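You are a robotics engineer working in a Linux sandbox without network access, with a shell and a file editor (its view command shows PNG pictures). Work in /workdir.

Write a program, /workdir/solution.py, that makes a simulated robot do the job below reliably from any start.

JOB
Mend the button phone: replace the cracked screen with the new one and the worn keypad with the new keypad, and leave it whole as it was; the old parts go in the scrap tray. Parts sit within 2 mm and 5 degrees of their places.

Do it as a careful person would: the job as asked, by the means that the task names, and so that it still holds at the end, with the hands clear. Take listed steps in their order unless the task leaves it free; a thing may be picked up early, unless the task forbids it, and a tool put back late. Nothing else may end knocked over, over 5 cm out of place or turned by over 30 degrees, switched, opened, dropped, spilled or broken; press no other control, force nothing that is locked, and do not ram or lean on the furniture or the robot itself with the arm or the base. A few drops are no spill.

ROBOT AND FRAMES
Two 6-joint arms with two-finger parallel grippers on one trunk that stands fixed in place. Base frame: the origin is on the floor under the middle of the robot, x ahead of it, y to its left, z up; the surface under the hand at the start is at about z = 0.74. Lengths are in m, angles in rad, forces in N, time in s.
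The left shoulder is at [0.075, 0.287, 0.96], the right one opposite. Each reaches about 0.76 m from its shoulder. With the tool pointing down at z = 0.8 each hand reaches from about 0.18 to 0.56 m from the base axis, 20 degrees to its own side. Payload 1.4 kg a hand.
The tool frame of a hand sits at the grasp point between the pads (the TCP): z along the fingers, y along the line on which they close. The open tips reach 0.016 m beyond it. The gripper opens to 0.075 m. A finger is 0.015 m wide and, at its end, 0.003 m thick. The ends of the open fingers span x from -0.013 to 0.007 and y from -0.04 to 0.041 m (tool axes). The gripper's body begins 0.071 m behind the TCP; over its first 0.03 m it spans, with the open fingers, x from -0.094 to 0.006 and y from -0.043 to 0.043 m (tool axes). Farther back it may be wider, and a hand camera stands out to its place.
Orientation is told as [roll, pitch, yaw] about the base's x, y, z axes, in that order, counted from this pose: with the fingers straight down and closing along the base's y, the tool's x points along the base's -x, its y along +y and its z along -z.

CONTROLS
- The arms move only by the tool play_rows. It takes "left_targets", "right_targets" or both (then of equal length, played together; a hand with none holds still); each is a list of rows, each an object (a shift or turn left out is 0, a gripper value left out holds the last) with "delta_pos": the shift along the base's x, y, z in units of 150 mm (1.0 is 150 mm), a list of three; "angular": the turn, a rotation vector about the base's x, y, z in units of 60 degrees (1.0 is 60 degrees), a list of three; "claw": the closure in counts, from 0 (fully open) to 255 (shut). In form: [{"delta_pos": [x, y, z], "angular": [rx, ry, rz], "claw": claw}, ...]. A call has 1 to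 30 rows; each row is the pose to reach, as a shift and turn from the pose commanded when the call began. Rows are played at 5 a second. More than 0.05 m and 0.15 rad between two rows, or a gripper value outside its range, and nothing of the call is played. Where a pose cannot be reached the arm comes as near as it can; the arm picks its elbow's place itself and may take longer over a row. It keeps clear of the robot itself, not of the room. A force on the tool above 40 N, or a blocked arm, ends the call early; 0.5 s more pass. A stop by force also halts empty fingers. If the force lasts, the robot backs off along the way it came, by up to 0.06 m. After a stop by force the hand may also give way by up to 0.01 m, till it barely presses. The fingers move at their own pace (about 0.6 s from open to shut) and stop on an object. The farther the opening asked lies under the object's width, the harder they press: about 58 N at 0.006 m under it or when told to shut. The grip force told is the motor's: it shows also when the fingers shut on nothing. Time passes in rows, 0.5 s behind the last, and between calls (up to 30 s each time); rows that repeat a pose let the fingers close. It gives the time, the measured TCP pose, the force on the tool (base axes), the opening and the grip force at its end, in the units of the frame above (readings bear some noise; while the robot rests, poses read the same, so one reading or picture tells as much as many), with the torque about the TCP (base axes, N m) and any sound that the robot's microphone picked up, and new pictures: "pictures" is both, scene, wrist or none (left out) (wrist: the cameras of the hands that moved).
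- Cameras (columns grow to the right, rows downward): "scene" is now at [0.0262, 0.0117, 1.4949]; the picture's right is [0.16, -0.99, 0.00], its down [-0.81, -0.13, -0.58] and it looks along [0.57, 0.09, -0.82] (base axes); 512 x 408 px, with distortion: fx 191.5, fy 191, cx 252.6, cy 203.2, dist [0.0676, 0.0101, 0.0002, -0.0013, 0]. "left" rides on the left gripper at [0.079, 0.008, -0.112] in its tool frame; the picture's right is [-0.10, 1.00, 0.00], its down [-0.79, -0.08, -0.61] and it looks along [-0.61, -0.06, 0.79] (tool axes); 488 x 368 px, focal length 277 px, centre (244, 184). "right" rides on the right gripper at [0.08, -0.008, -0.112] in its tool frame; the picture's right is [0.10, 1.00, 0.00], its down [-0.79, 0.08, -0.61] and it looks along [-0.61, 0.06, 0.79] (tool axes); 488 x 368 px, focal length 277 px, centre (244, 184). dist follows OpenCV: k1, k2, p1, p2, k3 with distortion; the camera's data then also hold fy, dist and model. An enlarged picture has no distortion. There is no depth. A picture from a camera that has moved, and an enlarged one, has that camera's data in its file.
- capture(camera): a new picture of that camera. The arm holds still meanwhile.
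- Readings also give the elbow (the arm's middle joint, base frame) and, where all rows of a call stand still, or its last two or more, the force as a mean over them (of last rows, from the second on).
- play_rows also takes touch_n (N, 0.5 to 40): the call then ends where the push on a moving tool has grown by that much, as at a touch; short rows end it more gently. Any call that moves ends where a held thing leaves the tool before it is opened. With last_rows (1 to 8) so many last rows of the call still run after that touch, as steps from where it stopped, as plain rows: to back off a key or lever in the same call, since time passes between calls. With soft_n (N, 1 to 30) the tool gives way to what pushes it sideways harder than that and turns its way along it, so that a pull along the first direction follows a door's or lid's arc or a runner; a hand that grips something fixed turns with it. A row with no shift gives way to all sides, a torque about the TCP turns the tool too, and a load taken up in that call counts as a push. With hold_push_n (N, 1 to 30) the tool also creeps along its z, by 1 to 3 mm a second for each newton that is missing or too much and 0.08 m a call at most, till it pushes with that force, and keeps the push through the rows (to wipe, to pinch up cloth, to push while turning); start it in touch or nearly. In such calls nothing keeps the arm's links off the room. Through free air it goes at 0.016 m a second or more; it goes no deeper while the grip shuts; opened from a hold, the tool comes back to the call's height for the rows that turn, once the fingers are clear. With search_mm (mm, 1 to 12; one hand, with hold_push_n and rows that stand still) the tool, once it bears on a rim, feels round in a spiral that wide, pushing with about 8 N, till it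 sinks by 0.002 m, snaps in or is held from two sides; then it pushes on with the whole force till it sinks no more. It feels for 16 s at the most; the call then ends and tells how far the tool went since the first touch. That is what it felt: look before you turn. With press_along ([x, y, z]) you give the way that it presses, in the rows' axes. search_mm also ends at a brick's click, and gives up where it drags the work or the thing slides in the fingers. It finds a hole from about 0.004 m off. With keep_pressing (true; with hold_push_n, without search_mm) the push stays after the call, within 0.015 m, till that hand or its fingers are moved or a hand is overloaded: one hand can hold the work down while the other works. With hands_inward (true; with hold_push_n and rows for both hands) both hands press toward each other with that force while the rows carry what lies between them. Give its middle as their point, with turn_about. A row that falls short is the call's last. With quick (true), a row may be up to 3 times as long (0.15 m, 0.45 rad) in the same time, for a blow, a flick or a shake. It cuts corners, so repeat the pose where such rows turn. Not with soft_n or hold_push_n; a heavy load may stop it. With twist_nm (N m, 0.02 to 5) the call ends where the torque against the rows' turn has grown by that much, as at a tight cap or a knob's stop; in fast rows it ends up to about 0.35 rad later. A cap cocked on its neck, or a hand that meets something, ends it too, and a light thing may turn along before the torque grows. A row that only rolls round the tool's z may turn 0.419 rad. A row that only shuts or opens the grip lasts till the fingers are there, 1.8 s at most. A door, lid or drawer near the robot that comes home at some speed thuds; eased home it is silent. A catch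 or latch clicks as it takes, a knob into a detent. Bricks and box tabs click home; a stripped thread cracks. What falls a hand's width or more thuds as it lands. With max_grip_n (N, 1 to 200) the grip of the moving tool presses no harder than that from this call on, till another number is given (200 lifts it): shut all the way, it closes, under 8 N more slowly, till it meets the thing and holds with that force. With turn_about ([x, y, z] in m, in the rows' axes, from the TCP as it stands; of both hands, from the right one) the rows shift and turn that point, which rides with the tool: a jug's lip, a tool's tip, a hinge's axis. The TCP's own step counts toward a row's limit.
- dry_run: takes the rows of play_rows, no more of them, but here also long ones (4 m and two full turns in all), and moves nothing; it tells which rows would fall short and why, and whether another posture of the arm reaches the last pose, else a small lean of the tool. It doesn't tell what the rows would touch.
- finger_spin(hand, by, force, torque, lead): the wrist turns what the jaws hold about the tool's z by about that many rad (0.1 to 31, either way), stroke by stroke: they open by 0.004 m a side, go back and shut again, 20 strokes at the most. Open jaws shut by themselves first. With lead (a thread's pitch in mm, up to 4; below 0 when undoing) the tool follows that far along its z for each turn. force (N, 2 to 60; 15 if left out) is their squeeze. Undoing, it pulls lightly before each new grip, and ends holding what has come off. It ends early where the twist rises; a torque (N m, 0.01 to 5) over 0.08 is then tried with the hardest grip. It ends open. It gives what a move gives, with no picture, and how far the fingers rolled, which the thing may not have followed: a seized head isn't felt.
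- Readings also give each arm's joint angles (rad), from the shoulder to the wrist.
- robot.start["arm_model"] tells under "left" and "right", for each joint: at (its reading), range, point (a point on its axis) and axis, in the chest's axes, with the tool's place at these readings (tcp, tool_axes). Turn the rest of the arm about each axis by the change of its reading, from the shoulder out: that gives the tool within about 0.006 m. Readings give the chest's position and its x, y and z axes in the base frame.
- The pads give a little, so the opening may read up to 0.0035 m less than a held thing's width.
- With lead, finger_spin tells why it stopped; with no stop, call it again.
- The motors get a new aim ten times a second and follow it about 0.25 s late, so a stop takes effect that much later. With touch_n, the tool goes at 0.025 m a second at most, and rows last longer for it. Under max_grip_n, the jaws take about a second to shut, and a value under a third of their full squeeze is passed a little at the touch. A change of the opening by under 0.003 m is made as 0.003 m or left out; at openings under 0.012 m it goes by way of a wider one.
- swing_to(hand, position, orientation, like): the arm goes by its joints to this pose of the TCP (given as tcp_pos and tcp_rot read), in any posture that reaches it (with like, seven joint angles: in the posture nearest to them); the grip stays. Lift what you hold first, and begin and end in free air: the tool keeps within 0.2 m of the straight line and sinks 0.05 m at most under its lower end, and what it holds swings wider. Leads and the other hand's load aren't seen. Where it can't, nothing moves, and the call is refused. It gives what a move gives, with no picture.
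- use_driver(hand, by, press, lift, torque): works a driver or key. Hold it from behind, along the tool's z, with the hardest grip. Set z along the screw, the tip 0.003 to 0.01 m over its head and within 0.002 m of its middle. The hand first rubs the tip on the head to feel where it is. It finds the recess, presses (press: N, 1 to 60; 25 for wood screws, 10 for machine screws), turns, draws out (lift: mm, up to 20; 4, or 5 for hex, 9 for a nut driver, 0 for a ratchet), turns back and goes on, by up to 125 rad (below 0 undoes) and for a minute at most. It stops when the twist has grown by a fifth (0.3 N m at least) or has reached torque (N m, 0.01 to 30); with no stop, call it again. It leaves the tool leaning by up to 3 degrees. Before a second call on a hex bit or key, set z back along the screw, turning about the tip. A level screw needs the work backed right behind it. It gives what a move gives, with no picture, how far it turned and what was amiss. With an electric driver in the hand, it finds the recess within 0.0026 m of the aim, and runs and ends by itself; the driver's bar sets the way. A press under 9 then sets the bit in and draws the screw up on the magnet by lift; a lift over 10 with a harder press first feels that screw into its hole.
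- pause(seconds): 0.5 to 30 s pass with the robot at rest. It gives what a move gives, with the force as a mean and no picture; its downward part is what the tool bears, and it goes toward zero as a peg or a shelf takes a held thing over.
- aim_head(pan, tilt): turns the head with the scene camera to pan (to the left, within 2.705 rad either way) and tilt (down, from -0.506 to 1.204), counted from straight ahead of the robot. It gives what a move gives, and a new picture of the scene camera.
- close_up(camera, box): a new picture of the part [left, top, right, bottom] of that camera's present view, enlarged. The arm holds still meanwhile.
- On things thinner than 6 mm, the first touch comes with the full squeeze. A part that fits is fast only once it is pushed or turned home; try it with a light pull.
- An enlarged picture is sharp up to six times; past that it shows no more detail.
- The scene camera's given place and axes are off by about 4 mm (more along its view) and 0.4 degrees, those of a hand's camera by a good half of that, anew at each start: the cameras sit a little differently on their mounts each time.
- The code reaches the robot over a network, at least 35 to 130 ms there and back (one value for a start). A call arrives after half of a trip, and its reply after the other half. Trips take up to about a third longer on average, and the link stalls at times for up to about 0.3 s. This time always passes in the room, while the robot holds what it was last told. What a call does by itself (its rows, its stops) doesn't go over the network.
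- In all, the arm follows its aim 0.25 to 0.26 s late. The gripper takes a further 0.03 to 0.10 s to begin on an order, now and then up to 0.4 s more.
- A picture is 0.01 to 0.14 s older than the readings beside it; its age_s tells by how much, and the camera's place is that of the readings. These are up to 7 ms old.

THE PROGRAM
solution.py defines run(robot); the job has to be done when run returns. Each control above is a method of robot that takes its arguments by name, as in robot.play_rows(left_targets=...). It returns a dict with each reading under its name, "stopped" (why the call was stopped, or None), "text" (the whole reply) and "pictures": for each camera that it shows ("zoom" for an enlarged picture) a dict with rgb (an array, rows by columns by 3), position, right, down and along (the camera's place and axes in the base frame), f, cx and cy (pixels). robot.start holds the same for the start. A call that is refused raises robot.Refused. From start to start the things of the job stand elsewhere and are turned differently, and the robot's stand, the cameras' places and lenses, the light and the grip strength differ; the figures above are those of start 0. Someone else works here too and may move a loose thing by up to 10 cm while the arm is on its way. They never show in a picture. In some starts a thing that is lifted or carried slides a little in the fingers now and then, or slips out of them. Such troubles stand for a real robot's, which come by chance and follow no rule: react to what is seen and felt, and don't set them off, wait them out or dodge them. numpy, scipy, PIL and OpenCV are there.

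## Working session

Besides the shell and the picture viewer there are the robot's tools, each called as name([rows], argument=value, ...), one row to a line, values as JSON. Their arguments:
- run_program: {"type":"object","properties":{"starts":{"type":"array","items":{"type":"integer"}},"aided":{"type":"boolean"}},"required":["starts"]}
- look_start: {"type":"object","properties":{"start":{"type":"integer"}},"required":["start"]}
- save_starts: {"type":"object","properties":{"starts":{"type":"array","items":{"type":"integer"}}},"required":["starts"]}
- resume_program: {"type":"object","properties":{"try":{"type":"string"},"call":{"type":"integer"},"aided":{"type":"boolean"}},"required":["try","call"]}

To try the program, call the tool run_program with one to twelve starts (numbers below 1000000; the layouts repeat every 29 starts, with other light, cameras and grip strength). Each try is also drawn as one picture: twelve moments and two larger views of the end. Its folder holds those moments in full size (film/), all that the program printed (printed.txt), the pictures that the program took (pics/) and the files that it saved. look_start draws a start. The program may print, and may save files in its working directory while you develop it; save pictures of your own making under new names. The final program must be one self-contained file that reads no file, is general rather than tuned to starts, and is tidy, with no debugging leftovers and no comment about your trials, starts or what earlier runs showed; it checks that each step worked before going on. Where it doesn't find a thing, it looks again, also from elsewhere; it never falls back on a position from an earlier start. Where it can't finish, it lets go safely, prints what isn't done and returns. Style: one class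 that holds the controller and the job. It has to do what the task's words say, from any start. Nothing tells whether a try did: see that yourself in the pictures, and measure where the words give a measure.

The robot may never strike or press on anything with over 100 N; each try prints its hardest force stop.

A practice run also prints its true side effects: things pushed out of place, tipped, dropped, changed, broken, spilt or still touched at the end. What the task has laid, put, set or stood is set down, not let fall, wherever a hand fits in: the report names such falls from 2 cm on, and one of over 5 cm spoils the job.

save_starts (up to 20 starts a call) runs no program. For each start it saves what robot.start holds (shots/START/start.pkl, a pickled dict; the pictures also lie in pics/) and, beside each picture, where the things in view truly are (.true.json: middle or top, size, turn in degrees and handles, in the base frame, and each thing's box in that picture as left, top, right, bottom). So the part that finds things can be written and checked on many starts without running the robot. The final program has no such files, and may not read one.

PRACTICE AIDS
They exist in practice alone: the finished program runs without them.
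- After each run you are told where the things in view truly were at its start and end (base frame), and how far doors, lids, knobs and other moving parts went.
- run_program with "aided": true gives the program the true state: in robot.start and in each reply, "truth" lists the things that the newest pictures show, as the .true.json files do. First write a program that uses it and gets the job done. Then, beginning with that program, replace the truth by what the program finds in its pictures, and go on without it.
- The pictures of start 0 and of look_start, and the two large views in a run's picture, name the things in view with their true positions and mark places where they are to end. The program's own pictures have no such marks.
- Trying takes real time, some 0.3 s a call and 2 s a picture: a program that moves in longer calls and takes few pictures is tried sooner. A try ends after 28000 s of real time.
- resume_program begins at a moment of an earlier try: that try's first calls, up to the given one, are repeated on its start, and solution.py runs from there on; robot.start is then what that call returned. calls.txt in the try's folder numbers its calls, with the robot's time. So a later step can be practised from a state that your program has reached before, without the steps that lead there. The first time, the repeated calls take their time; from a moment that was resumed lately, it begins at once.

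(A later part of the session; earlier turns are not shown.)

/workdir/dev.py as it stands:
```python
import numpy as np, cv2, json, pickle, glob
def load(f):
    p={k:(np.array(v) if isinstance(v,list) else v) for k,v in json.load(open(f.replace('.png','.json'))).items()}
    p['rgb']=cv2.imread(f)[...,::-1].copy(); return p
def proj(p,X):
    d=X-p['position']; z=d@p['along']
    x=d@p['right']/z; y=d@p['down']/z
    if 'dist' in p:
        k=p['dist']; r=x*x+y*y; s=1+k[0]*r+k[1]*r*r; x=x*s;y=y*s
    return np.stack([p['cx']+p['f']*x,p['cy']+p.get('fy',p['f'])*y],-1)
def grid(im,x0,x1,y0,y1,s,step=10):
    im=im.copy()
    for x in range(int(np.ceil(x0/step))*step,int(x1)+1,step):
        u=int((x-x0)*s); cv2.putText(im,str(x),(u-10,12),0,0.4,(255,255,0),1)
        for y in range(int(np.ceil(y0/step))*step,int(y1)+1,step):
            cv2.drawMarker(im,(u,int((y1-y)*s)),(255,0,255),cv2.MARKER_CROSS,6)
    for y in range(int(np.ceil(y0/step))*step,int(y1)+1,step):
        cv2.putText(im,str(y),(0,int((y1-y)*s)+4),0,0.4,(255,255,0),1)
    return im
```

View /workdir/v/a.png

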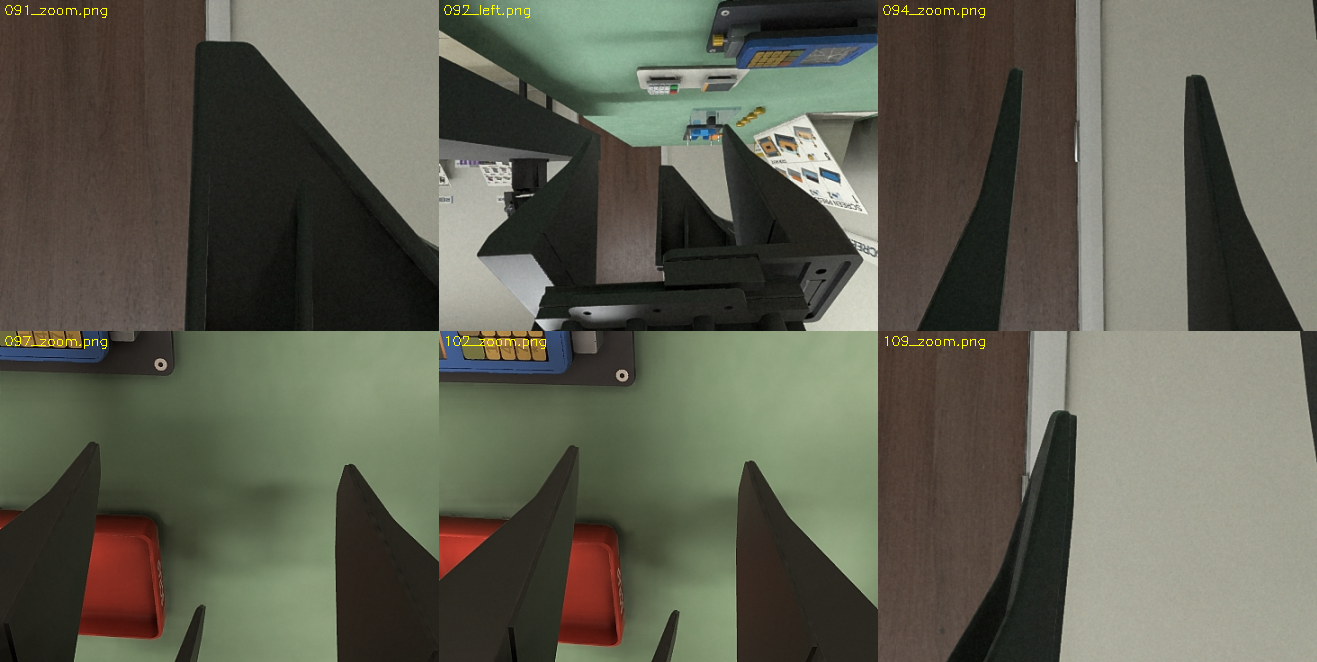

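```bash
cd /workdir; mkdir -p src; cat > src/a_head.py <<'EOF'
import cv2
import numpy as np
from scipy.spatial.transform import Rotation
from types import SimpleNamespace
EOF
cat > src/c_geom.py <<'EOF'


# ---------------------------------------------------------------- poses

def pose(x=0.0, y=0.0, z=0.0, yaw=0.0, pitch=0.0, roll=0.0):
    matrix = np.eye(4)
    matrix[:3, :3] = Rotation.from_euler("xyz", [roll, pitch, yaw]).as_matrix()
    matrix[:3, 3] = x, y, z
    return matrix


def inverse(matrix):
    return np.linalg.inv(matrix)


def apply(matrix, points):
    return np.asarray(points, float) @ matrix[:3, :3].T + matrix[:3, 3]


def moved(matrix, shift=(0, 0, 0), turn=(0, 0, 0)):
    """The pose shifted, and turned about its own origin, in the outer frame's axes."""
    result = matrix.copy()
    result[:3, :3] = Rotation.from_rotvec(turn).as_matrix() @ matrix[:3, :3]
    result[:3, 3] += shift
    return result


def difference(goal, now):
    """The shift and the rotation vector that take one pose to the other."""
    turn = Rotation.from_matrix(goal[:3, :3] @ now[:3, :3].T).as_rotvec()
    return np.r_[goal[:3, 3] - now[:3, 3], turn]


def yaw_of(matrix):
    return float(np.arctan2(-matrix[0, 1], matrix[1, 1]))


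def tilt_of(matrix):
    return float(np.arccos(np.clip(matrix[2, 2], -1, 1)))


def length(vector):
    return float(np.linalg.norm(vector))
EOF
cat > src/d_vision.py <<'EOF'


# ---------------------------------------------------------------- pictures

def make_view(picture):
    """A picture with its lens and the pose that the robot gives for its camera."""
    camera = np.eye(4)
    axes = np.column_stack([picture["right"], picture["down"], picture["along"]])
    camera[:3, :3] = Rotation.from_matrix(axes).as_matrix()
    camera[:3, 3] = 1000 * np.asarray(picture["position"])
    return SimpleNamespace(rgb=np.asarray(picture["rgb"], np.float32), camera=camera, f=picture["f"],
                           centre=np.array([picture["cx"], picture["cy"]]) - 0.5, fingers=[])


def project(view, points):
    """Pixels of points given in the camera's frame."""
    return view.f * points[..., :2] / np.maximum(points[..., 2:], 5.0) + view.centre


def sample(image, pixels, mode=cv2.INTER_LINEAR):
    return cv2.remap(image, pixels.astype(np.float32), None, mode, borderMode=cv2.BORDER_REPLICATE)


def outline(block, step):
    """Points round a block's rounded rectangle, and the outward normals there."""
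    half = np.array([block.long, block.wide]) / 2 - block.radius
    points, normals = [], []
    for k, (start, end) in enumerate(zip(CORNERS, np.roll(CORNERS, -1, 0))):
        count = int(np.ceil(length((end - start) * half) / step))
        for share in (np.arange(count) + 0.5) / max(count, 1):
            points.append((start + share * (end - start)) * half)
            normals.append(k * np.pi / 2)
        count = int(np.ceil(2 * block.radius / step)) if block.radius >= 1 else 0
        for share in (np.arange(count) + 0.5) / max(count, 1):
            points.append(end * half)
            normals.append((k + share) * np.pi / 2)
    normals = np.c_[np.cos(normals), np.sin(normals)]
    return np.array(points) + block.radius * normals + (block.x, block.y), normals


def polygon(block, z):
    half = np.array([block.long, block.wide]) / 2 - block.radius
    angles = (np.arange(4)[:, None] + np.linspace(0, 1, 7)) * np.pi / 2
    arcs = block.radius * np.stack([np.cos(angles), np.sin(angles)], -1)
    flat = (np.roll(CORNERS, -1, 0)[:, None] * half + arcs).reshape(-1, 2) + (block.x, block.y)
    return np.c_[flat, np.full(len(flat), z)]


def fill(image, pixels, value):
    hull = cv2.convexHull(np.round(16 * np.clip(pixels, -8000, 8000)).astype(np.int32))
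    cv2.fillConvexPoly(image, hull, value, shift=4)


def paint(view, scene):
    """Draws the (model, pose in the camera) pairs from the lowest up, as a map of face numbers.

    Gives the map, the faces' colours, and the number of each model's first face. A block has two faces, wall
    and top; face 0 is the bench and face 1 the fingers."""
    faces = np.zeros(view.rgb.shape[:2], np.float32)
    colours, firsts = [BENCH, FINGER], []
    for model, placed in scene:
        firsts.append(len(colours))
        for block in model:
            top = project(view, apply(placed, polygon(block, block.top)))
            if block.foot < block.top:
                foot = project(view, apply(placed, polygon(block, block.foot)))
                fill(faces, np.vstack([top, foot]), len(colours))
            fill(faces, top, len(colours) + 1)
            colours += [np.multiply(block.colour, WALL_SHADE), block.colour]
    hidden = np.zeros(faces.shape, np.uint8)
    for piece in view.fingers:
        fill(hidden, project(view, piece), 1)
    faces[cv2.dilate(hidden, np.ones((9, 9), np.uint8)) > 0] = 1
    return faces, np.array(colours, float), firsts


def visible_edges(view, scene, index):
    """The edge points of one model of the scene that the camera should see.

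    Gives the points, their outward normals in the picture and the change of colour along those normals."""
    model, placed = scene[index]
    faces, colours, firsts = paint(view, scene)
    points, tangents, owners = [], [], []
    for k, block in enumerate(model):
        if block.step:
            flat, normals = outline(block, block.step)
            for side, z in enumerate((block.foot, block.top)):
                if side or block.foot < block.top:
                    points.append(np.c_[flat, np.full(len(flat), z)])
                    tangents.append(np.c_[-normals[:, 1], normals[:, 0], np.zeros(len(flat))])
                    owners.append(np.full(len(flat), firsts[index] + 2 * k + side))
    points, tangents, owners = np.vstack(points), np.vstack(tangents), np.concatenate(owners)
    pixels = project(view, apply(placed, points))
    along = project(view, apply(placed, points + 0.1 * tangents)) - pixels
    normals = np.c_[-along[:, 1], along[:, 0]] / (np.linalg.norm(along, axis=1, keepdims=True) + 1e-9)
    inner, outer = sample(faces, np.stack([pixels - 1.5 * normals, pixels + 1.5 * normals]),
                          cv2.INTER_NEAREST).astype(int)
    change = colours[outer] - colours[inner]
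    contrast = np.linalg.norm(change, axis=1)
    keep = (inner == owners) & (outer != 1) & (outer // 2 != owners // 2) & (contrast > 25)
    keep &= np.all((pixels > 4) & (pixels < np.array(faces.shape[::-1]) - 5), axis=1)
    return SimpleNamespace(points=points[keep], normals=normals[keep], change=change[keep] / contrast[keep, None],
                           owners=owners[keep] - firsts[index])


def match_edges(view, edges, placed, reach):
    """Looks along each normal, up to reach pixels, for the expected change of colour."""
    pixels = project(view, apply(placed, edges.points))
    offsets = np.arange(-reach - 1.5, reach + 1.6, 0.5)
    smooth = cv2.GaussianBlur(view.rgb, (0, 0), 0.7 if reach < 8 else 1.2)
    profiles = sample(smooth, pixels[:, None] + offsets[:, None] * edges.normals[:, None], cv2.INTER_CUBIC)
    levels = np.einsum("nkc,nc->nk", profiles, edges.change)
    slopes = levels[:, 4:] - levels[:, :-4]
    middle, before, after = slopes[:, 1:-1], slopes[:, :-2], slopes[:, 2:]
    offsets = offsets[3:-3]
    strength = middle / (profiles[:, 3:-3].mean(axis=2) + 25)
    peaks = (middle >= before) & (middle >= after) & (strength > 0.07)
    merit = np.where(peaks, np.sqrt(np.abs(strength)) * np.exp(-0.5 * (offsets / reach) ** 2), 0)
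    best = np.arange(len(pixels)), merit.argmax(axis=1)
    bend = np.minimum(before[best] - 2 * middle[best] + after[best], -1e-6)
    found = offsets[best[1]] + 0.25 * np.clip((before[best] - after[best]) / bend, -1, 1)
    return pixels + found[:, None] * edges.normals, merit[best] > 0


def adjust(view, edges, placed, prior, stiffness, reach):
    """Robust least squares of a pose on the matched edges, held toward a prior pose.

    Gives the pose and which edge points agree with it."""
    targets, valid = match_edges(view, edges, placed, reach)
    for scale in np.geomspace(max(reach, 2), max(reach / 4, 1.2), 6):
        points = apply(placed, edges.points)
        misses = np.sum((targets - project(view, points)) * edges.normals, axis=1)
        weights = valid * np.clip(1 - (misses / scale) ** 2, 0, 1) ** 2 / (1 + reach / 4) ** 2
        depth = points[:, 2:]
        slope = view.f / depth * np.c_[edges.normals, -np.sum(edges.normals * points[:, :2] / depth, axis=1)]
        jacobian = np.c_[slope, np.cross(points - placed[:3, 3], slope)]
        step = np.linalg.solve(jacobian.T @ (weights[:, None] * jacobian) + stiffness,
                               jacobian.T @ (weights * misses) + stiffness @ difference(prior, placed))
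        placed = moved(placed, step[:3], step[3:])
    return placed, valid & (np.abs(misses) < 1.2)


def firmness(shift, turn, axes=np.eye(3)):
    """The weight matrix of a prior with these spreads (mm, rad) along and about the given axes."""
    weights = np.zeros((6, 6))
    weights[:3, :3] = axes @ np.diag(np.ones(3) / np.square(shift)) @ axes.T
    weights[3:, 3:] = axes @ np.diag(np.ones(3) / np.square(turn)) @ axes.T
    return weights


def fit(view, scene, index, stiffness, reaches=(10, 5, 3, 2)):
    """Fits one model of the scene to the picture; gives its pose and the share of its edges that were found."""
    scene = list(scene)
    model, prior = scene[index]
    placed, score = prior, 0.0
    for reach in reaches:
        edges = visible_edges(view, scene, index)
        if len(edges.points) < 25:
            return prior, 0.0
        placed, agree = adjust(view, edges, placed, prior, stiffness, reach)
        scene[index], score = (model, placed), float(agree.mean())
    return placed, score


def candidates(view, camera, model, centre, span, yaws, count, grain=1.5):
    """Likely level poses of a model within span of centre, by matching its top in a view from above."""
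    top = max(block.top for block in model)
    radius = int(max(np.linalg.norm(polygon(block, 0), axis=1).max() for block in model) / grain) + 4
    axes = [c + grain * np.arange(-int(s / grain) - radius, int(s / grain) + radius + 1) for c, s in zip(centre, span)]
    x, y = np.meshgrid(*axes)
    ground = np.stack([x, y, np.full(x.shape, centre[2] + top)], -1)
    blur = max(0.4 * grain * view.f / length(camera[:3, 3] - centre), 0.3)
    above = sample(cv2.GaussianBlur(view.rgb, (0, 0), blur), project(view, apply(inverse(camera), ground)))
    above = shade_free(above)
    scores = []
    for yaw in yaws:
        pattern = np.full((2 * radius + 1, 2 * radius + 1, 3), BENCH, np.float32)
        mask = np.zeros(pattern.shape[:2], np.uint8)
        for block in model:
            corners = apply(pose(yaw=yaw), polygon(block, 0))[:, :2] / grain + radius
            fill(pattern, corners, block.colour)
            fill(mask, corners, 1)
        scores.append(cv2.matchTemplate(above, shade_free(pattern), cv2.TM_CCOEFF_NORMED, mask=mask))
    scores = np.nan_to_num(np.array(scores), nan=-1, posinf=-1, neginf=-1)
    found = []
    for _ in range(count):
        k, row, column = np.unravel_index(scores.argmax(), scores.shape)
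        found.append((pose(axes[0][column + radius], axes[1][row + radius], centre[2], yaws[k]), scores.max()))
        alike = np.cos(np.asarray(yaws) - yaws[k]) > 0.8
        scores[alike, max(row - 4, 0):row + 5, max(column - 4, 0):column + 5] = -1
    return found


def shade_free(rgb):
    """Brightness and two hues on a log scale, with the hues stressed, so that shadows count for little."""
    red, green, blue = cv2.split(np.log(cv2.GaussianBlur(rgb, (0, 0), 0.8) + 20))
    return cv2.merge([(red + green + blue) / 3, 1.5 * (red - green), 1.5 * (blue - (red + green) / 2)])


def finger_pieces(width):
    """The fingers at this opening as convex pieces in the tool's frame, the two tips first."""
    pieces = []
    for pair in zip(FINGER_SECTIONS, FINGER_SECTIONS[1:]):
        for side in (1, -1):
            pieces.append(np.array([(x, side * (width / 2 + y), z) for z, back, front, inner, outer in pair
                                    for x in (back, front) for y in (inner, outer)]))
    return pieces


def finger_edges(view, tool, width):
    """Points on the outline of the fingertips, as seen with the tool at this pose in the camera."""
    points, normals = [], []
    for piece in finger_pieces(width)[:2]:
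        pixels = project(view, apply(tool, piece))
        hull = cv2.convexHull(pixels.astype(np.float32), returnPoints=False).ravel()
        for a, b in zip(hull, np.roll(hull, -1)):
            if max(piece[a, 2], piece[b, 2]) > 0:
                along = (pixels[b] - pixels[a]) / length(pixels[b] - pixels[a])
                for share in np.linspace(0.2, 0.8, 12):
                    points.append(piece[a] + share * (piece[b] - piece[a]))
                    normals.append((along[1], -along[0]))
    change = np.subtract(BENCH, FINGER) / length(np.subtract(BENCH, FINGER))
    return SimpleNamespace(points=np.array(points), normals=np.array(normals), change=np.tile(change, (len(points), 1)))
EOF
cat > src/b_model.py <<'EOF'

CORNERS = np.array([(1, -1), (1, 1), (-1, 1), (-1, -1)])
BENCH, FINGER, WALL_SHADE = (105, 135, 103), (40, 40, 38), 0.7
FINGER_SECTIONS = [(16, -5.5, 6, 0, 2.8), (-14, -33, 6, 0, 7), (-58, -75, 6, 0, 27)]


def block(x, y, long, wide, radius, foot, top, colour, step=2.0):
    return SimpleNamespace(**locals())
EOF
cat > pm.py <<'EOF'
# parametric models for calibration
exec(''.join(open(f'src/{n}.py').read() for n in ('a_head','b_model','c_geom','d_vision')))
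from dev import load, grid
import json,glob,pickle
np.set_printoptions(precision=2,suppress=True,linewidth=200)
def overlay(view,scene,idxs,s=2):
    im=cv2.resize(np.clip(view.rgb*1.3,0,255).astype('u1'),None,fx=s,fy=s,interpolation=cv2.INTER_CUBIC)
    for i in idxs:
        e=visible_edges(view,scene,i)
        if len(e.points)==0: continue
        px=project(view,apply(scene[i][1],e.points)); t,ok=match_edges(view,e,scene[i][1],2)
        ok&=np.linalg.norm(t-px,axis=1)<1.2
        for p,o in zip(px,ok): cv2.circle(im,tuple(np.round(((p+.5)*s-.5)*16).astype(int)),16,(0,255,255) if o else (255,0,0),-1,shift=4)
    for pc in view.fingers:
        h=cv2.convexHull(((project(view,pc)+.5)*s-.5).round().astype('i4')); cv2.polylines(im,[h],True,(255,255,0))
    return im
def sheet(ims,cols,f='v/a.png',sc=1):
    H=max(i.shape[0] for i in ims);W=max(i.shape[1] for i in ims); rows=(len(ims)+cols-1)//cols
    m=np.zeros((rows*H,cols*W,3),np.uint8)
    for k,i in enumerate(ims): m[k//cols*H:k//cols*H+i.shape[0],k%cols*W:k%cols*W+i.shape[1]]=i
    if sc!=1: m=cv2.resize(m,None,fx=sc,fy=sc,interpolation=cv2.INTER_AREA)
    cv2.imwrite(f,m[...,::-1])
def dd(a,b):
    d=difference(a,b); d[3:]=np.degrees(d[3:]); return d
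def toolpose(r,h): return pose(*np.array(r[h+'_tcp_pos'])*1000,*r[h+'_tcp_rot'][::-1])@np.diag([-1.,1,-1,1])
P=dict(kp=11.8,kw=11.,kl=7.3,kr=2.,kx0=-18.3,kxp=8.1,kx4=16.3,kl4=11.3,kb=5.,kbr=1.5,
  sl=43.,sw=38.,ox=-19.,ol=5.,
  shr=8.,shz=8.,wkx=-26.,wkl=45.,wkw=36.5,wsx=27.,wsl=40.,wsw=36.5,slx=52.5,
  px=-7.,pl=170.,pw=82.,pr=5.,pz=4.,scx=79.,scy=34.,scd=7.,scz=4.5,c1x=-65.5,c1l=12.,c2x=65.5,c2l=12.,cw=33.,cz=24.)
def keypad(P,worn=False):
    base,key,top=((115,100,60),(165,135,70),[(150,85,55),(110,95,60),(100,110,55)]) if worn else ((135,135,132),(200,198,190),[(180,52,45),(58,58,60),(45,135,65)])
    m=[block(0,0,50,41,P['kbr'],0,P['kb'],base)]
    for j in (-1,0,1): m.append(block(P['kx4'],j*P['kp'],P['kl4'],P['kw'],P['kr'],P['kb'],9,top[j+1]))
    for i in (3,2,1,0):
        for j in (-1,0,1): m.append(block(P['kx0']+i*P['kxp'],j*P['kp'],P['kl'],P['kw'],P['kr'],P['kb'],9,key))
    return m
def screen(P):
    return [block(0,0,46,41,1,0,5,(195,190,180),1.5),block(0,0,P['sl'],P['sw'],0,5,5,(48,54,54),1.),block(P['ox'],0,P['ol'],P['sw'],0,5,5,(190,125,40),1.)]
def shell(P):
    z=P['shz']
    return [block(0,0,118,50,P['shr'],0,z,(48,85,145)),block(P['wkx'],0,P['wkl'],P['wkw'],0,z,z,(90,90,60)),block(P['wsx'],0,P['wsl'],P['wsw'],0,z,z,(70,75,60)),block(P['slx'],0,1.6,12,.8,z,z,(30,30,30))]
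def holder(P):
    m=[block(P['px'],0,P['pl'],P['pw'],P['pr'],0,P['pz'],(55,54,55),3)]
    for a in (-1,1):
        for b in (-1,1): m.append(block(P['px']+a*P['scx'],b*P['scy'],P['scd'],P['scd'],P['scd']/2,P['scz'],P['scz'],(190,188,180),1.5))
    m+=[block(P['c2x'],0,P['c2l'],P['cw'],1,P['pz'],P['cz'],(120,122,125)),block(P['c1x'],0,P['c1l'],P['cw'],1,P['pz'],P['cz'],(120,122,125)),block(0,0,118,50,8,18,26,(35,35,35))]
    return m
EOF
cat > t1.py <<'EOF'
from pm import *
import time
d='runs/005_start9/pics/'; ims=[]
st=pickle.load(open('shots/9/start.pkl','rb')); M=inverse(make_view(st['pictures']['right']).camera)@toolpose(st,'right')
v=make_view(load(d+'097_zoom.png')); M0=M
for reach in (20,12,6,3,2):
    M,ok=adjust(v,finger_edges(v,M,74.5),M,M0,firmness(2.5,.005),reach)
print(dd(M,M0),ok.mean())
for ns,model,c,yaw in (([3,6,8,11,14],keypad(P),[328,-206,753],-.05),([16,18,21,23,26],screen(P),[412,-210,753],-.05),([28,30,33,35,37,40],shell(P),[470,-80,766],0)):
    for n in ns:
        v=make_view(load(d+f'{n:03d}_zoom.png')); v.fingers=[apply(M,p) for p in finger_pieces(74.9)]
        t=time.time()
        (T,s),=candidates(v,v.camera,model,np.array(c),(25,25),yaw+np.radians(np.arange(-9,10,3)),1,1.)
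        t1=time.time()
        Tc,sc=fit(v,[(model,inverse(v.camera)@T)],0,firmness(10,.1),(12,8,5,3,2))
        true_tool=pose(*c,yaw)@inverse(Tc)@M
        print(n,round(s,2),round(sc,2),dd(true_tool,v.camera@M0),round(t1-t,2),round(time.time()-t1,2))
        sc=[(model,Tc)] if n<28 else [(holder(P),Tc@pose(z=-26)),(model,Tc)]
        ims.append(overlay(v,sc,range(len(sc))))
sheet([ims[i] for i in (0,2,7,10,12,14)],2,sc=.8)
EOF
python3 t1.py
```

```text
[ 0.63 -0.69  3.18 -0.06  0.   -0.04] 0.7083333333333334
3 0.92 0.87 [ 0.35  1.15  2.08  0.39 -1.54 -1.77] 0.08 0.05
6 0.94 0.94 [ 0.36  1.82 -2.6  -0.32 -1.65 -1.26] 0.08 0.04
8 0.85 0.51 [ 3.9   1.43  4.22  1.37  1.16 -1.25] 0.07 0.04
11 0.89 0.56 [ 1.56  2.38  3.72 -1.65  0.59 -1.57] 0.08 0.04
14 0.85 0.74 [ 1.76  2.76  2.6   0.91 -2.35 -1.67] 0.07 0.04
16 0.89 0.66 [ 0.1   2.02  0.62  0.01 -1.79 -1.65] 0.06 0.03
18 0.83 0.59 [-0.3   1.93 -3.66 -0.72 -2.26 -1.36] 0.07 0.03
21 0.78 0.88 [-0.78  0.82  3.71  0.9  -1.57 -1.71] 0.07 0.03
23 0.88 0.82 [-0.59 -0.45  2.22 -0.09 -1.66 -1.71] 0.06 0.03
26 0.88 0.8 [ 1.76  1.47  1.9   0.66 -2.24 -1.7 ] 0.07 0.03
28 0.81 0.78 [ 0.3   0.52 -4.32  1.23 -3.2  -0.91] 0.12 0.03
30 0.73 0.62 [-1.34  1.43  1.8   1.05 -1.24 -1.6 ] 0.11 0.03
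33 0.75 0.76 [-2.03  1.7   2.1   1.12 -1.44 -1.33] 0.12 0.03
35 0.81 0.69 [ 1.43  0.04  1.31  0.51  0.07 -0.93] 0.12 0.03
37 0.69 0.84 [-1.41  0.09  2.18 -0.35 -1.44 -1.73] 0.12 0.03
40 0.77 0.76 [-0.39  2.81  0.7   0.83 -2.24 -1.88] 0.12 0.04
```

View /workdir/v/a.png

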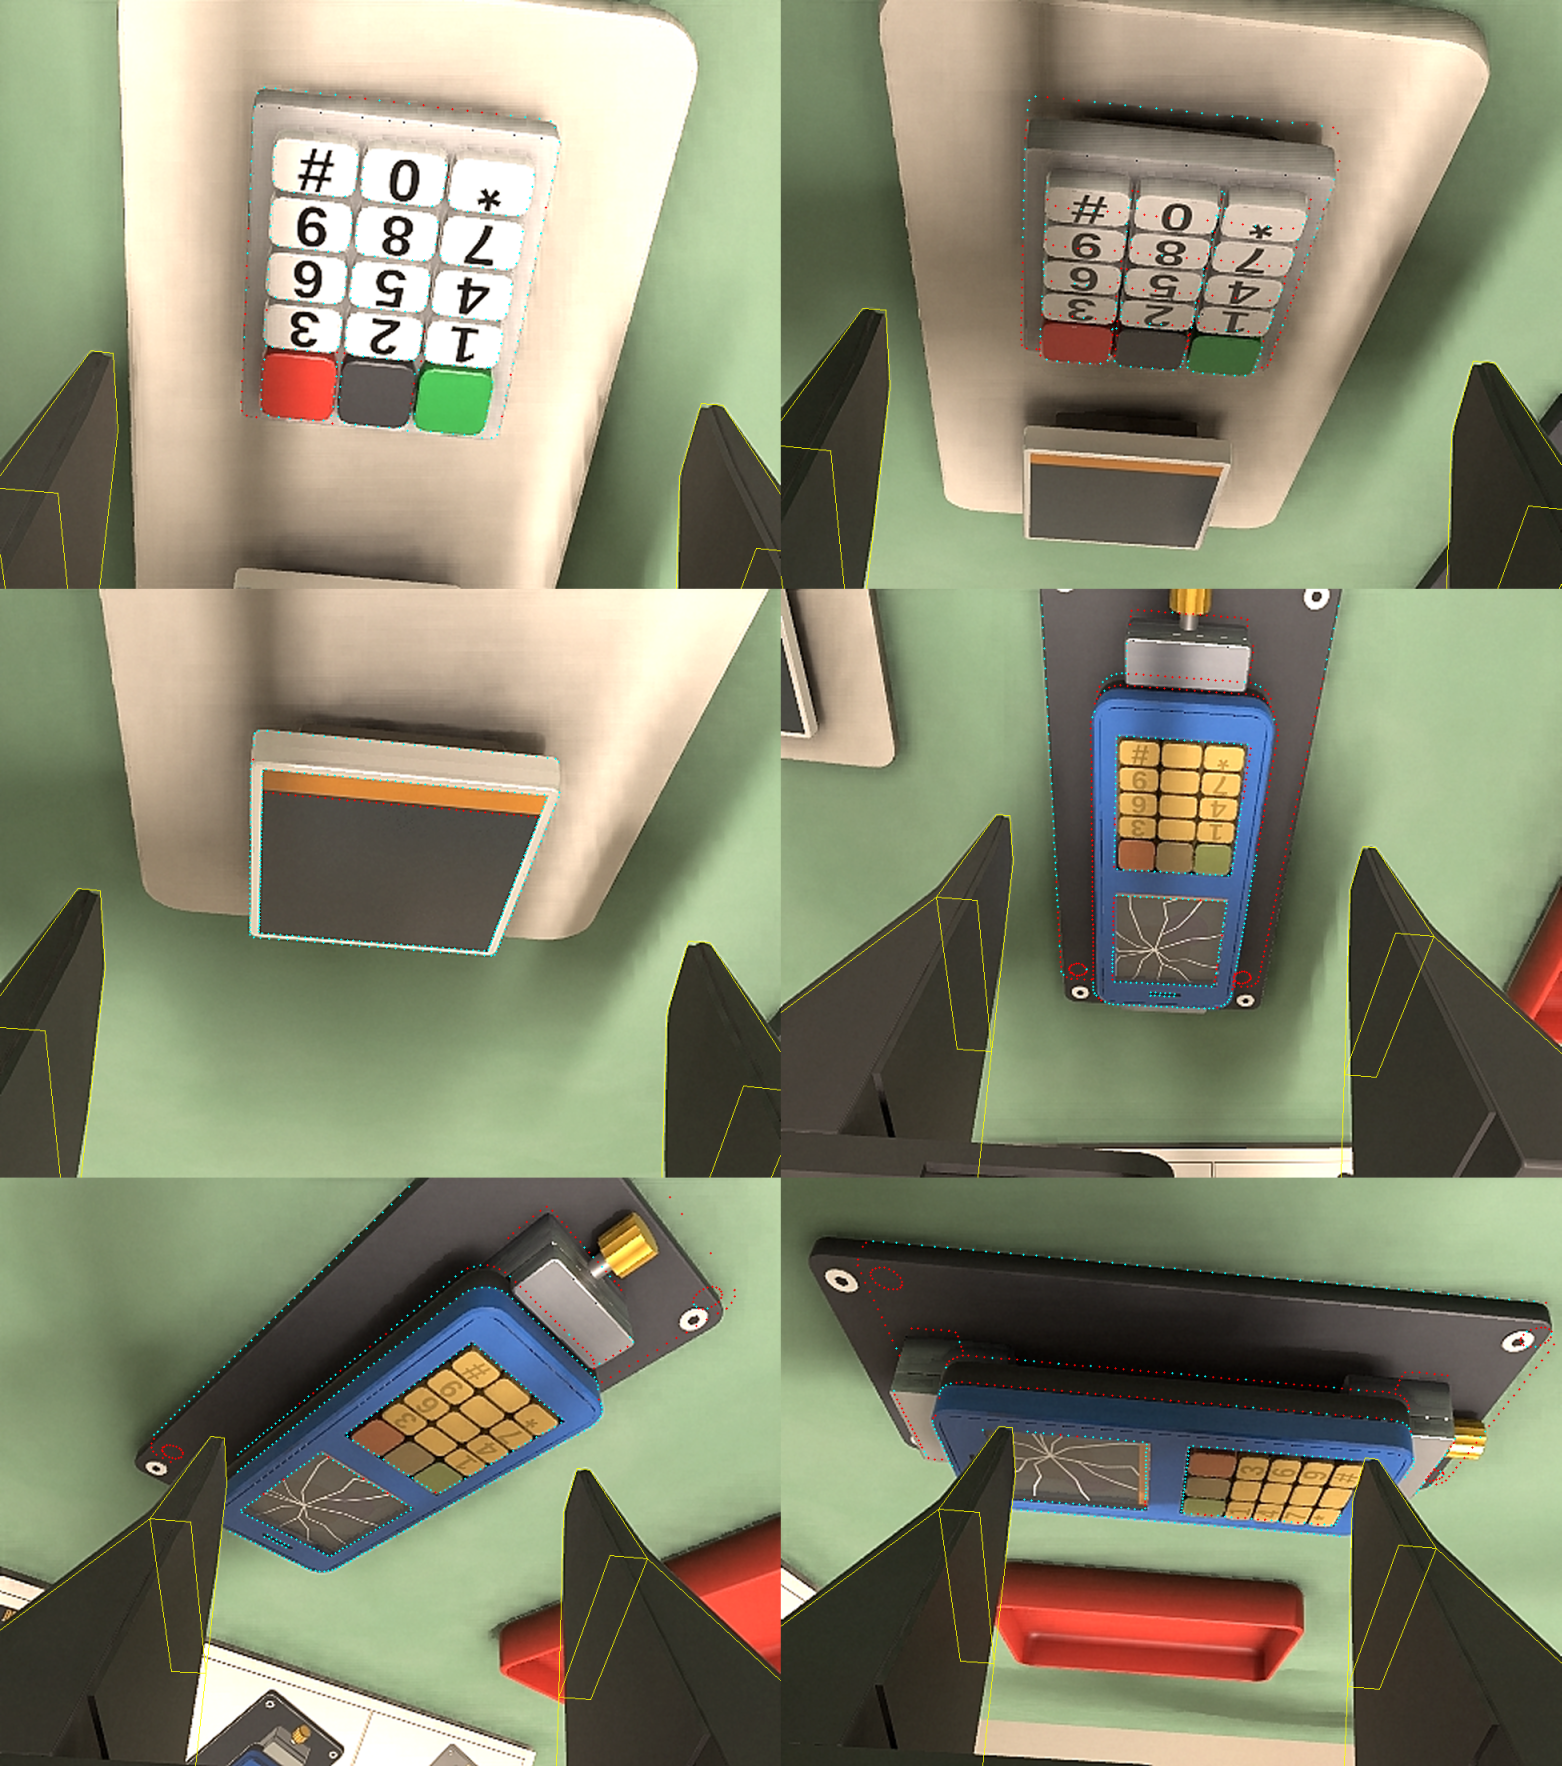

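```bash
cd /workdir; cat > ba.py <<'EOF'
from pm import *
from scipy.optimize import least_squares
def arr(m): return np.array([[b.x,b.y,b.long,b.wide,b.radius,b.foot,b.top] for b in m],float)
def bundle(items,P,free,reaches=(4,3,2,2),sig=3.):
    # items: [view, modelfn, Tc]
    for reach in reaches:
        D=[]
        for v,fn,T in items:
            m=fn(P); e=visible_edges(v,[(m,T)],0); t,ok=match_edges(v,e,T,reach)
            A=arr(m)[e.owners//2]; q=e.points[:,:2]-A[:,:2]; half=np.maximum(A[:,2:4]/2-A[:,4:5],1e-9); c=np.clip(q,-half,half)
            D.append(((c/half)[ok],((q-c)/np.maximum(A[:,4:5],1e-6))[ok],e.owners[ok],t[ok],e.normals[ok]))
        def res(x):
            Q=dict(P); Q.update({k:P[k]+x[i] for i,k in enumerate(free)}); out=[x[:len(free)]/sig]; cache={}
            for j,((v,fn,T),(s,n,o,t,nn)) in enumerate(zip(items,D)):
                if fn not in cache: cache[fn]=arr(fn(Q))
                A=cache[fn][o//2]; X=np.c_[A[:,:2]+s*(A[:,2:4]/2-A[:,4:5])+n*A[:,4:5],np.where(o%2,A[:,6],A[:,5])]
                y=x[len(free)+6*j:][:6]; out.append(np.sum((project(v,apply(moved(T,y[:3],y[3:]/50),X))-t)*nn,1))
            return np.concatenate(out)
        r=least_squares(res,np.zeros(len(free)+6*len(items)),loss='cauchy',f_scale=reach/5,max_nfev=25); x=r.x
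        for i,k in enumerate(free): P[k]=round(P[k]+float(x[i]),3)
        for j,it in enumerate(items): y=x[len(free)+6*j:][:6]; it[2]=moved(it[2],y[:3],y[3:]/50)
    print('med',np.median(abs(r.fun)).round(3),{k:round(P[k],2) for k in free})
EOF
cat > t2.py <<'EOF'
from ba import *
d='runs/005_start9/pics/'; ims=[]
st=pickle.load(open('shots/9/start.pkl','rb')); M=inverse(make_view(st['pictures']['right']).camera)@toolpose(st,'right')
v=make_view(load(d+'097_zoom.png')); M0=M
for reach in (20,12,6,3,2):
    M,ok=adjust(v,finger_edges(v,M,74.5),M,M0,firmness(2.5,.005),reach)
P.update(px=0,pl=176,scx=82,pw=80,scy=34)
def whole(P):
    m=holder(P); m[-1].step=0
    for b in shell(P): b.foot+=26;b.top+=26;m.append(b)
    return m
allit=[]
for ns,fn0,fn,c,yaw,free in (([3,6,8,11,14],keypad,keypad,[328,-206,753],-.05,'kp kw kl kr kx0 kxp kx4 kl4 kb kbr'),([16,18,21,23,26],screen,screen,[412,-210,753],-.05,'sl sw ox ol'),([28,30,33,35,37,40],shell,whole,[470,-80,766],0,'shr shz wkx wkl wkw wsx wsl wsw slx px pl pw pr pz scx scy scd scz c1x c1l c2x cw cz')):
    items=[]
    for n in ns:
        model=fn0(P)
        v=make_view(load(d+f'{n:03d}_zoom.png')); v.fingers=[apply(M,p) for p in finger_pieces(74.9)]
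        cam=moved(v.camera@M0,(0,1,2),np.radians([0,-1.7,-1.6]))@inverse(M)
        (T,s),=candidates(v,cam,model,np.array(c),(25,25),yaw+np.radians(np.arange(-3,4,1)),1,.5)
        Tc,sc=fit(v,[(model,inverse(cam)@T)],0,firmness(3,.02),(5,3,2))
        items.append([v,fn,Tc@pose(z=-26) if fn is whole else Tc])
    bundle(items,P,free.split(),(8,6,4,3,2,2) if fn is whole else (3,2,2))
    for n,(v,fn,Tc) in zip(ns,items):
        Tc,sc=fit(v,[(fn(P),Tc)],0,firmness(3,.02),(2,))
        print(n,round(sc,2),dd(pose(*c,yaw)@(pose(z=-26) if fn is whole else pose())@inverse(Tc)@M,v.camera@M0))
        ims.append(overlay(v,[(fn(P),Tc)],[0]))
json.dump(P,open('P.json','w'))
sheet([ims[i] for i in (12,13)],2,sc=.8)
EOF
python3 t2.py
cat > src/e_kin.py <<'EOF'


# ---------------------------------------------------------------- arm kinematics

def make_chain(reading, hand):
    """The six joints of an arm in the base frame, from the robot's own arm model."""
    model = reading["arm_model"][hand]
    chest, tool = np.eye(4), np.eye(4)
    chest[:3, :3] = Rotation.from_matrix(np.transpose(reading["chest axes"])).as_matrix()
    chest[:3, 3] = 1000 * np.array(reading["chest position"])
    tool[:3, :3] = Rotation.from_matrix(np.transpose(model["tool_axes"])).as_matrix()
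    tool[:3, 3] = 1000 * np.array(model["tcp"])
    used = np.linalg.norm(model["axis"], axis=1) > 0.5
    axes = np.array(model["axis"])[used] @ chest[:3, :3].T
    return SimpleNamespace(at=np.array(model["at"])[used], limits=np.array(model["range"])[used], tool=chest @ tool,
                           points=apply(chest, 1000 * np.array(model["point"])[used]),
                           axes=axes / np.linalg.norm(axes, axis=1, keepdims=True))


def forward(chain, joints):
    """The tool's pose and its Jacobian at these joint angles."""
    frame, points, axes = np.eye(4), [], []
    turns = Rotation.from_rotvec(chain.axes * (joints - chain.at)[:, None]).as_matrix()
    for point, axis, turn in zip(chain.points, chain.axes, turns):
        points.append(apply(frame, point))
        axes.append(frame[:3, :3] @ axis)
        link = np.eye(4)
        link[:3, :3], link[:3, 3] = turn, point - turn @ point
        frame = frame @ link
    tool = frame @ chain.tool
    return tool, np.c_[np.cross(axes, tool[:3, 3] - np.array(points)), axes].T


def solve_joints(chain, tool, joints):
    """Joint angles near the given ones that reach the tool's pose, or None."""
    weights = np.array([1, 1, 1, 200, 200, 200])
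    for _ in range(40):
        now, jacobian = forward(chain, joints)
        miss, jacobian = weights * difference(tool, now), weights[:, None] * jacobian
        if length(miss) < 0.005:
            return joints
        step = np.linalg.solve(jacobian.T @ jacobian + (1 + miss @ miss) * np.eye(6), jacobian.T @ miss)
        joints = np.clip(joints + step, *chain.limits.T)
    return None
EOF
cat > exp.py <<'EOF'
import pickle
def toolpose(r,h): return pose(*np.array(r[h+'_tcp_pos'])*1000,*r[h+'_tcp_rot'][::-1])@np.diag([-1.,1,-1,1])
def run(robot):
    r=robot.start; T={t['name']:np.array(t.get('centre',[0,0,0]))*1000 for t in r['truth']}; c=T['front shell']
    log=[]; D=np.diag([-1.,1,-1,1])
    cmd={h:pose(*toolpose(r,h)[:3,3])@D for h in ('left','right')}
    def go(h,G,n=None,tag=None):
        d=difference(G,cmd[h]); n=n or int(max(length(d[:3])/30,length(d[3:])/.12))+1
        r=robot.play_rows(**{h+'_targets':[dict(delta_pos=list(d[:3]*(i+1)/n/150),angular=list(d[3:]*(i+1)/n/(np.pi/3))) for i in range(n)]})
        cmd[h]=G; log.append(dict(h=h,cmd=G,r=r,tag=tag)); return r
    go('left',pose(280,300,950)@D)
    for h in ('right','left'):
        ch=make_chain(robot.start,h)
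        G=pose(c[0]-50,c[1],825,0,-.35)@D; q=solve_joints(ch,G,ch.at); print(q)
        go(h,moved(G,(0,0,40))); go(h,G)
        log[-1]['pic']=robot.close_up(camera=h,box=[122,20,366,204])['pictures']['zoom']
        rng=np.random.default_rng(0); A=np.array([.03,.03,.03,.04,.04,.04])
        for k in range(24):
            s=rng.choice([-1,1],6); s[2]=-s[1] if k%3 else s[2]
            go(h,forward(ch,q+A*s*rng.uniform(.3,1,6))[0],n=1+k%3,tag=k)
            if k%3==0 and h=='right': log[-1]['pic']=robot.close_up(camera=h,box=[122,20,366,204])['pictures']['zoom']
            if k%4==0: log[-1]['after']=robot.pause(seconds=1)
        go(h,pose(280,300 if h=='left' else -330,950)@D)
    pickle.dump((robot.start,log),open('log.pkl','wb'))
EOF
cat src/{a_head,b_model,c_geom,e_kin}.py exp.py > solution.py
```

```text
med 0.198 {'kp': 11.85, 'kw': 11.17, 'kl': 7.39, 'kr': 2.08, 'kx0': -18.39, 'kxp': 8.12, 'kx4': 16.05, 'kl4': 11.69, 'kb': 5.08, 'kbr': 1.88}
3 0.85 [ 0.26  1.18  2.46  0.34 -1.33 -1.77]
6 0.96 [ 0.07  1.79 -2.1  -0.28 -2.05 -1.28]
8 0.78 [-1.1   1.75  4.2   1.14 -1.66 -1.58]
11 0.57 [-0.51  0.25  3.37 -0.23 -1.72 -1.54]
14 0.76 [ 1.78  2.89  2.52  0.62 -2.3  -1.79]
med 0.154 {'sl': 43.23, 'sw': 38.25, 'ox': -19.2, 'ol': 3.93}
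16 0.84 [-0.29  2.    1.47  0.03 -1.73 -1.63]
18 0.67 [ 0.15  1.69 -2.8  -0.4  -1.46 -1.34]
21 0.88 [-1.49  0.82  4.14  0.87 -1.58 -1.73]
23 0.89 [-0.53 -1.07  2.64  0.12 -1.56 -1.67]
26 0.89 [ 1.59  1.99  2.16  0.36 -2.37 -1.8 ]
med 0.175 {'shr': 6.92, 'shz': 7.87, 'wkx': -25.93, 'wkl': 45.81, 'wkw': 36.55, 'wsx': 26.92, 'wsl': 40.34, 'wsw': 36.76, 'slx': 52.42, 'px': 0.16, 'pl': 176.49, 'pw': 83.82, 'pr': 4.67, 'pz': 6.04, 'scx': 81.54, 'scy': 35.24, 'scd': 7.06, 'scz': 6.76, 'c1x': -66.76, 'c1l': 8.92, 'c2x': 66.22, 'cw': 33.44, 'cz': 24.57}
28 0.95 [-1.02  1.62  0.85  0.42 -1.83 -1.62]
30 0.98 [-1.83  1.52  1.8   0.95 -1.34 -1.5 ]
33 0.92 [-2.66  1.63  3.02  0.48 -1.38 -1.37]
35 0.95 [-0.64 -0.06  1.59  0.44 -1.53 -1.62]
37 0.9 [-0.79 -1.41  2.23  0.05 -1.03 -1.29]
40 0.95 [-1.97  2.59  2.91  1.06 -1.6  -1.43]
```

run_program(starts=[0,13,27], aided=true)

```text
start 0: the program ran to its end; ended at 84 s after 77 calls; force stops 0; side effects: none; picture: runs/006_start0/film.png
truly, at the start (base frame, m): new screen middle [0.49, -0.216, 0.756], turned -124.0 degrees; new keypad middle [0.421, -0.169, 0.757], turned -124.0 degrees; front shell middle [0.47, -0.03, 0.77], turned -90.0 degrees; cracked screen middle [0.496, -0.03, 0.769], turned -90.0 degrees; worn keypad middle [0.444, -0.03, 0.77], turned -90.0 degrees; mend scrap top [0.475, 0.17, 0.744], turned -90.0 degrees; small parts mat middle [0.455, -0.193, 0.746], turned -124.0 degrees; press plate middle [0.445, -0.442, 0.756], turned -90.0 degrees; thumb nut middle [0.547, -0.37, 0.747], turned 0.0 degrees; scrap tray middle [0.475, 0.17, 0.752], turned -90.0 degrees; thumb nut middle [0.547, -0.425, 0.747], turned 0.0 degrees; thumb nut middle [0.547, -0.48, 0.747], turned 0.0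 degrees; thumb nut middle [0.547, -0.535, 0.747], turned 0.0 degrees
truly, at the end (base frame, m): new screen middle [0.49, -0.216, 0.756], turned -124.0 degrees; new keypad middle [0.421, -0.169, 0.757], turned -124.0 degrees; front shell middle [0.47, -0.03, 0.77], turned -90.0 degrees; cracked screen middle [0.496, -0.03, 0.769], turned -90.0 degrees; worn keypad middle [0.444, -0.03, 0.77], turned -90.0 degrees; mend scrap top [0.475, 0.17, 0.744], turned -90.0 degrees; press plate middle [0.445, -0.442, 0.756], turned -90.0 degrees; small parts mat middle [0.455, -0.193, 0.746], turned -124.0 degrees; scrap tray middle [0.475, 0.17, 0.752], turned -90.0 degrees; thumb nut middle [0.547, -0.37, 0.747], turned 0.0 degrees; thumb nut middle [0.547, -0.425, 0.747], turned 0.0 degrees; press base middle [0.445, -0.65, 0.767], turned -90.0 degrees
[0.66528147 0.67444336 1.53773158 0.64983046 1.78407856 0.63521854]
[0.7642179  0.83403972 1.25550896 0.79442795 1.81037029 0.7332082 ]

start 13: the program ran to its end; ended at 82 s after 77 calls; force stops 0; side effects: none; picture: runs/006_start13/film.png
truly, at the start (base frame, m): new screen middle [0.509, -0.174, 0.756], turned -104.0 degrees; new keypad middle [0.427, -0.154, 0.757], turned -104.0 degrees; front shell middle [0.47, -0.03, 0.77], turned -90.0 degrees; cracked screen middle [0.496, -0.03, 0.769], turned -90.0 degrees; worn keypad middle [0.444, -0.03, 0.77], turned -90.0 degrees; mend scrap top [0.475, 0.17, 0.744], turned -90.0 degrees; scrap tray middle [0.475, 0.17, 0.752], turned -90.0 degrees; small parts mat middle [0.468, -0.164, 0.746], turned -104.0 degrees; press plate middle [0.445, -0.442, 0.756], turned -90.0 degrees; thumb nut middle [0.547, -0.37, 0.747], turned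 0.0 degrees; leaflet middle [0.702, -0.084, 0.873], turned -83.0 degrees; thumb nut middle [0.547, -0.425, 0.747], turned 0.0 degrees
truly, at the end (base frame, m): new screen middle [0.509, -0.174, 0.756], turned -104.0 degrees; new keypad middle [0.427, -0.154, 0.757], turned -104.0 degrees; front shell middle [0.47, -0.03, 0.77], turned -90.0 degrees; cracked screen middle [0.496, -0.03, 0.769], turned -90.0 degrees; worn keypad middle [0.444, -0.03, 0.77], turned -90.0 degrees; mend scrap top [0.475, 0.17, 0.744], turned -90.0 degrees; press plate middle [0.445, -0.442, 0.756], turned -90.0 degrees; scrap tray middle [0.475, 0.17, 0.752], turned -90.0 degrees; small parts mat middle [0.468, -0.164, 0.746], turned -104.0 degrees; thumb nut middle [0.547, -0.37, 0.747], turned 0.0 degrees; thumb nut middle [0.547, -0.425, 0.747], turned 0.0 degrees; press base middle [0.445, -0.65, 0.767], turned -90.0 degrees
[0.66523696 0.67476276 1.53818692 0.64899956 1.78399796 0.63506898]
[0.76417653 0.83345616 1.25657943 0.79384743 1.81039999 0.73315003]

start 27: the program ran to its end; ended at 86 s after 77 calls; force stops 0; side effects: none; picture: runs/006_start27/film.png
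truly, at the start (base frame, m): new screen middle [0.53, -0.146, 0.756], turned -74.0 degrees; new keypad middle [0.449, -0.17, 0.757], turned -74.0 degrees; front shell middle [0.47, -0.03, 0.77], turned -90.0 degrees; cracked screen middle [0.496, -0.03, 0.769], turned -90.0 degrees; worn keypad middle [0.444, -0.03, 0.77], turned -90.0 degrees; mend scrap top [0.475, 0.17, 0.744], turned -90.0 degrees; scrap tray middle [0.475, 0.17, 0.752], turned -90.0 degrees; small parts mat middle [0.489, -0.158, 0.746], turned -74.0 degrees; press plate middle [0.445, -0.442, 0.756], turned -90.0 degrees; thumb nut middle [0.547, -0.37, 0.747], turned 0.0 degrees; thumb nut middle [0.547, -0.425, 0.747], turned 0.0 degrees
truly, at the end (base frame, m): new screen middle [0.53, -0.146, 0.756], turned -74.0 degrees; new keypad middle [0.449, -0.17, 0.757], turned -74.0 degrees; front shell middle [0.47, -0.03, 0.77], turned -90.0 degrees; cracked screen middle [0.496, -0.03, 0.769], turned -90.0 degrees; worn keypad middle [0.444, -0.03, 0.77], turned -90.0 degrees; mend scrap top [0.475, 0.17, 0.744], turned -90.0 degrees; press plate middle [0.445, -0.442, 0.756], turned -90.0 degrees; scrap tray middle [0.475, 0.17, 0.752], turned -90.0 degrees; thumb nut middle [0.547, -0.37, 0.747], turned 0.0 degrees; small parts mat middle [0.489, -0.158, 0.746], turned -74.0 degrees; thumb nut middle [0.547, -0.425, 0.747], turned 0.0 degrees; press base middle [0.445, -0.65, 0.767], turned -90.0 degrees
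[0.66517028 0.67419209 1.5394308  0.64831436 1.78391949 0.63493265]
[0.76464453 0.83388358 1.25618867 0.79386351 1.81049392 0.73350138]
```

```bash
cd /workdir; find runs -name 'log.pkl'
```

```text
runs/006_start27/log.pkl
runs/006_start0/log.pkl
runs/006_start13/log.pkl
```

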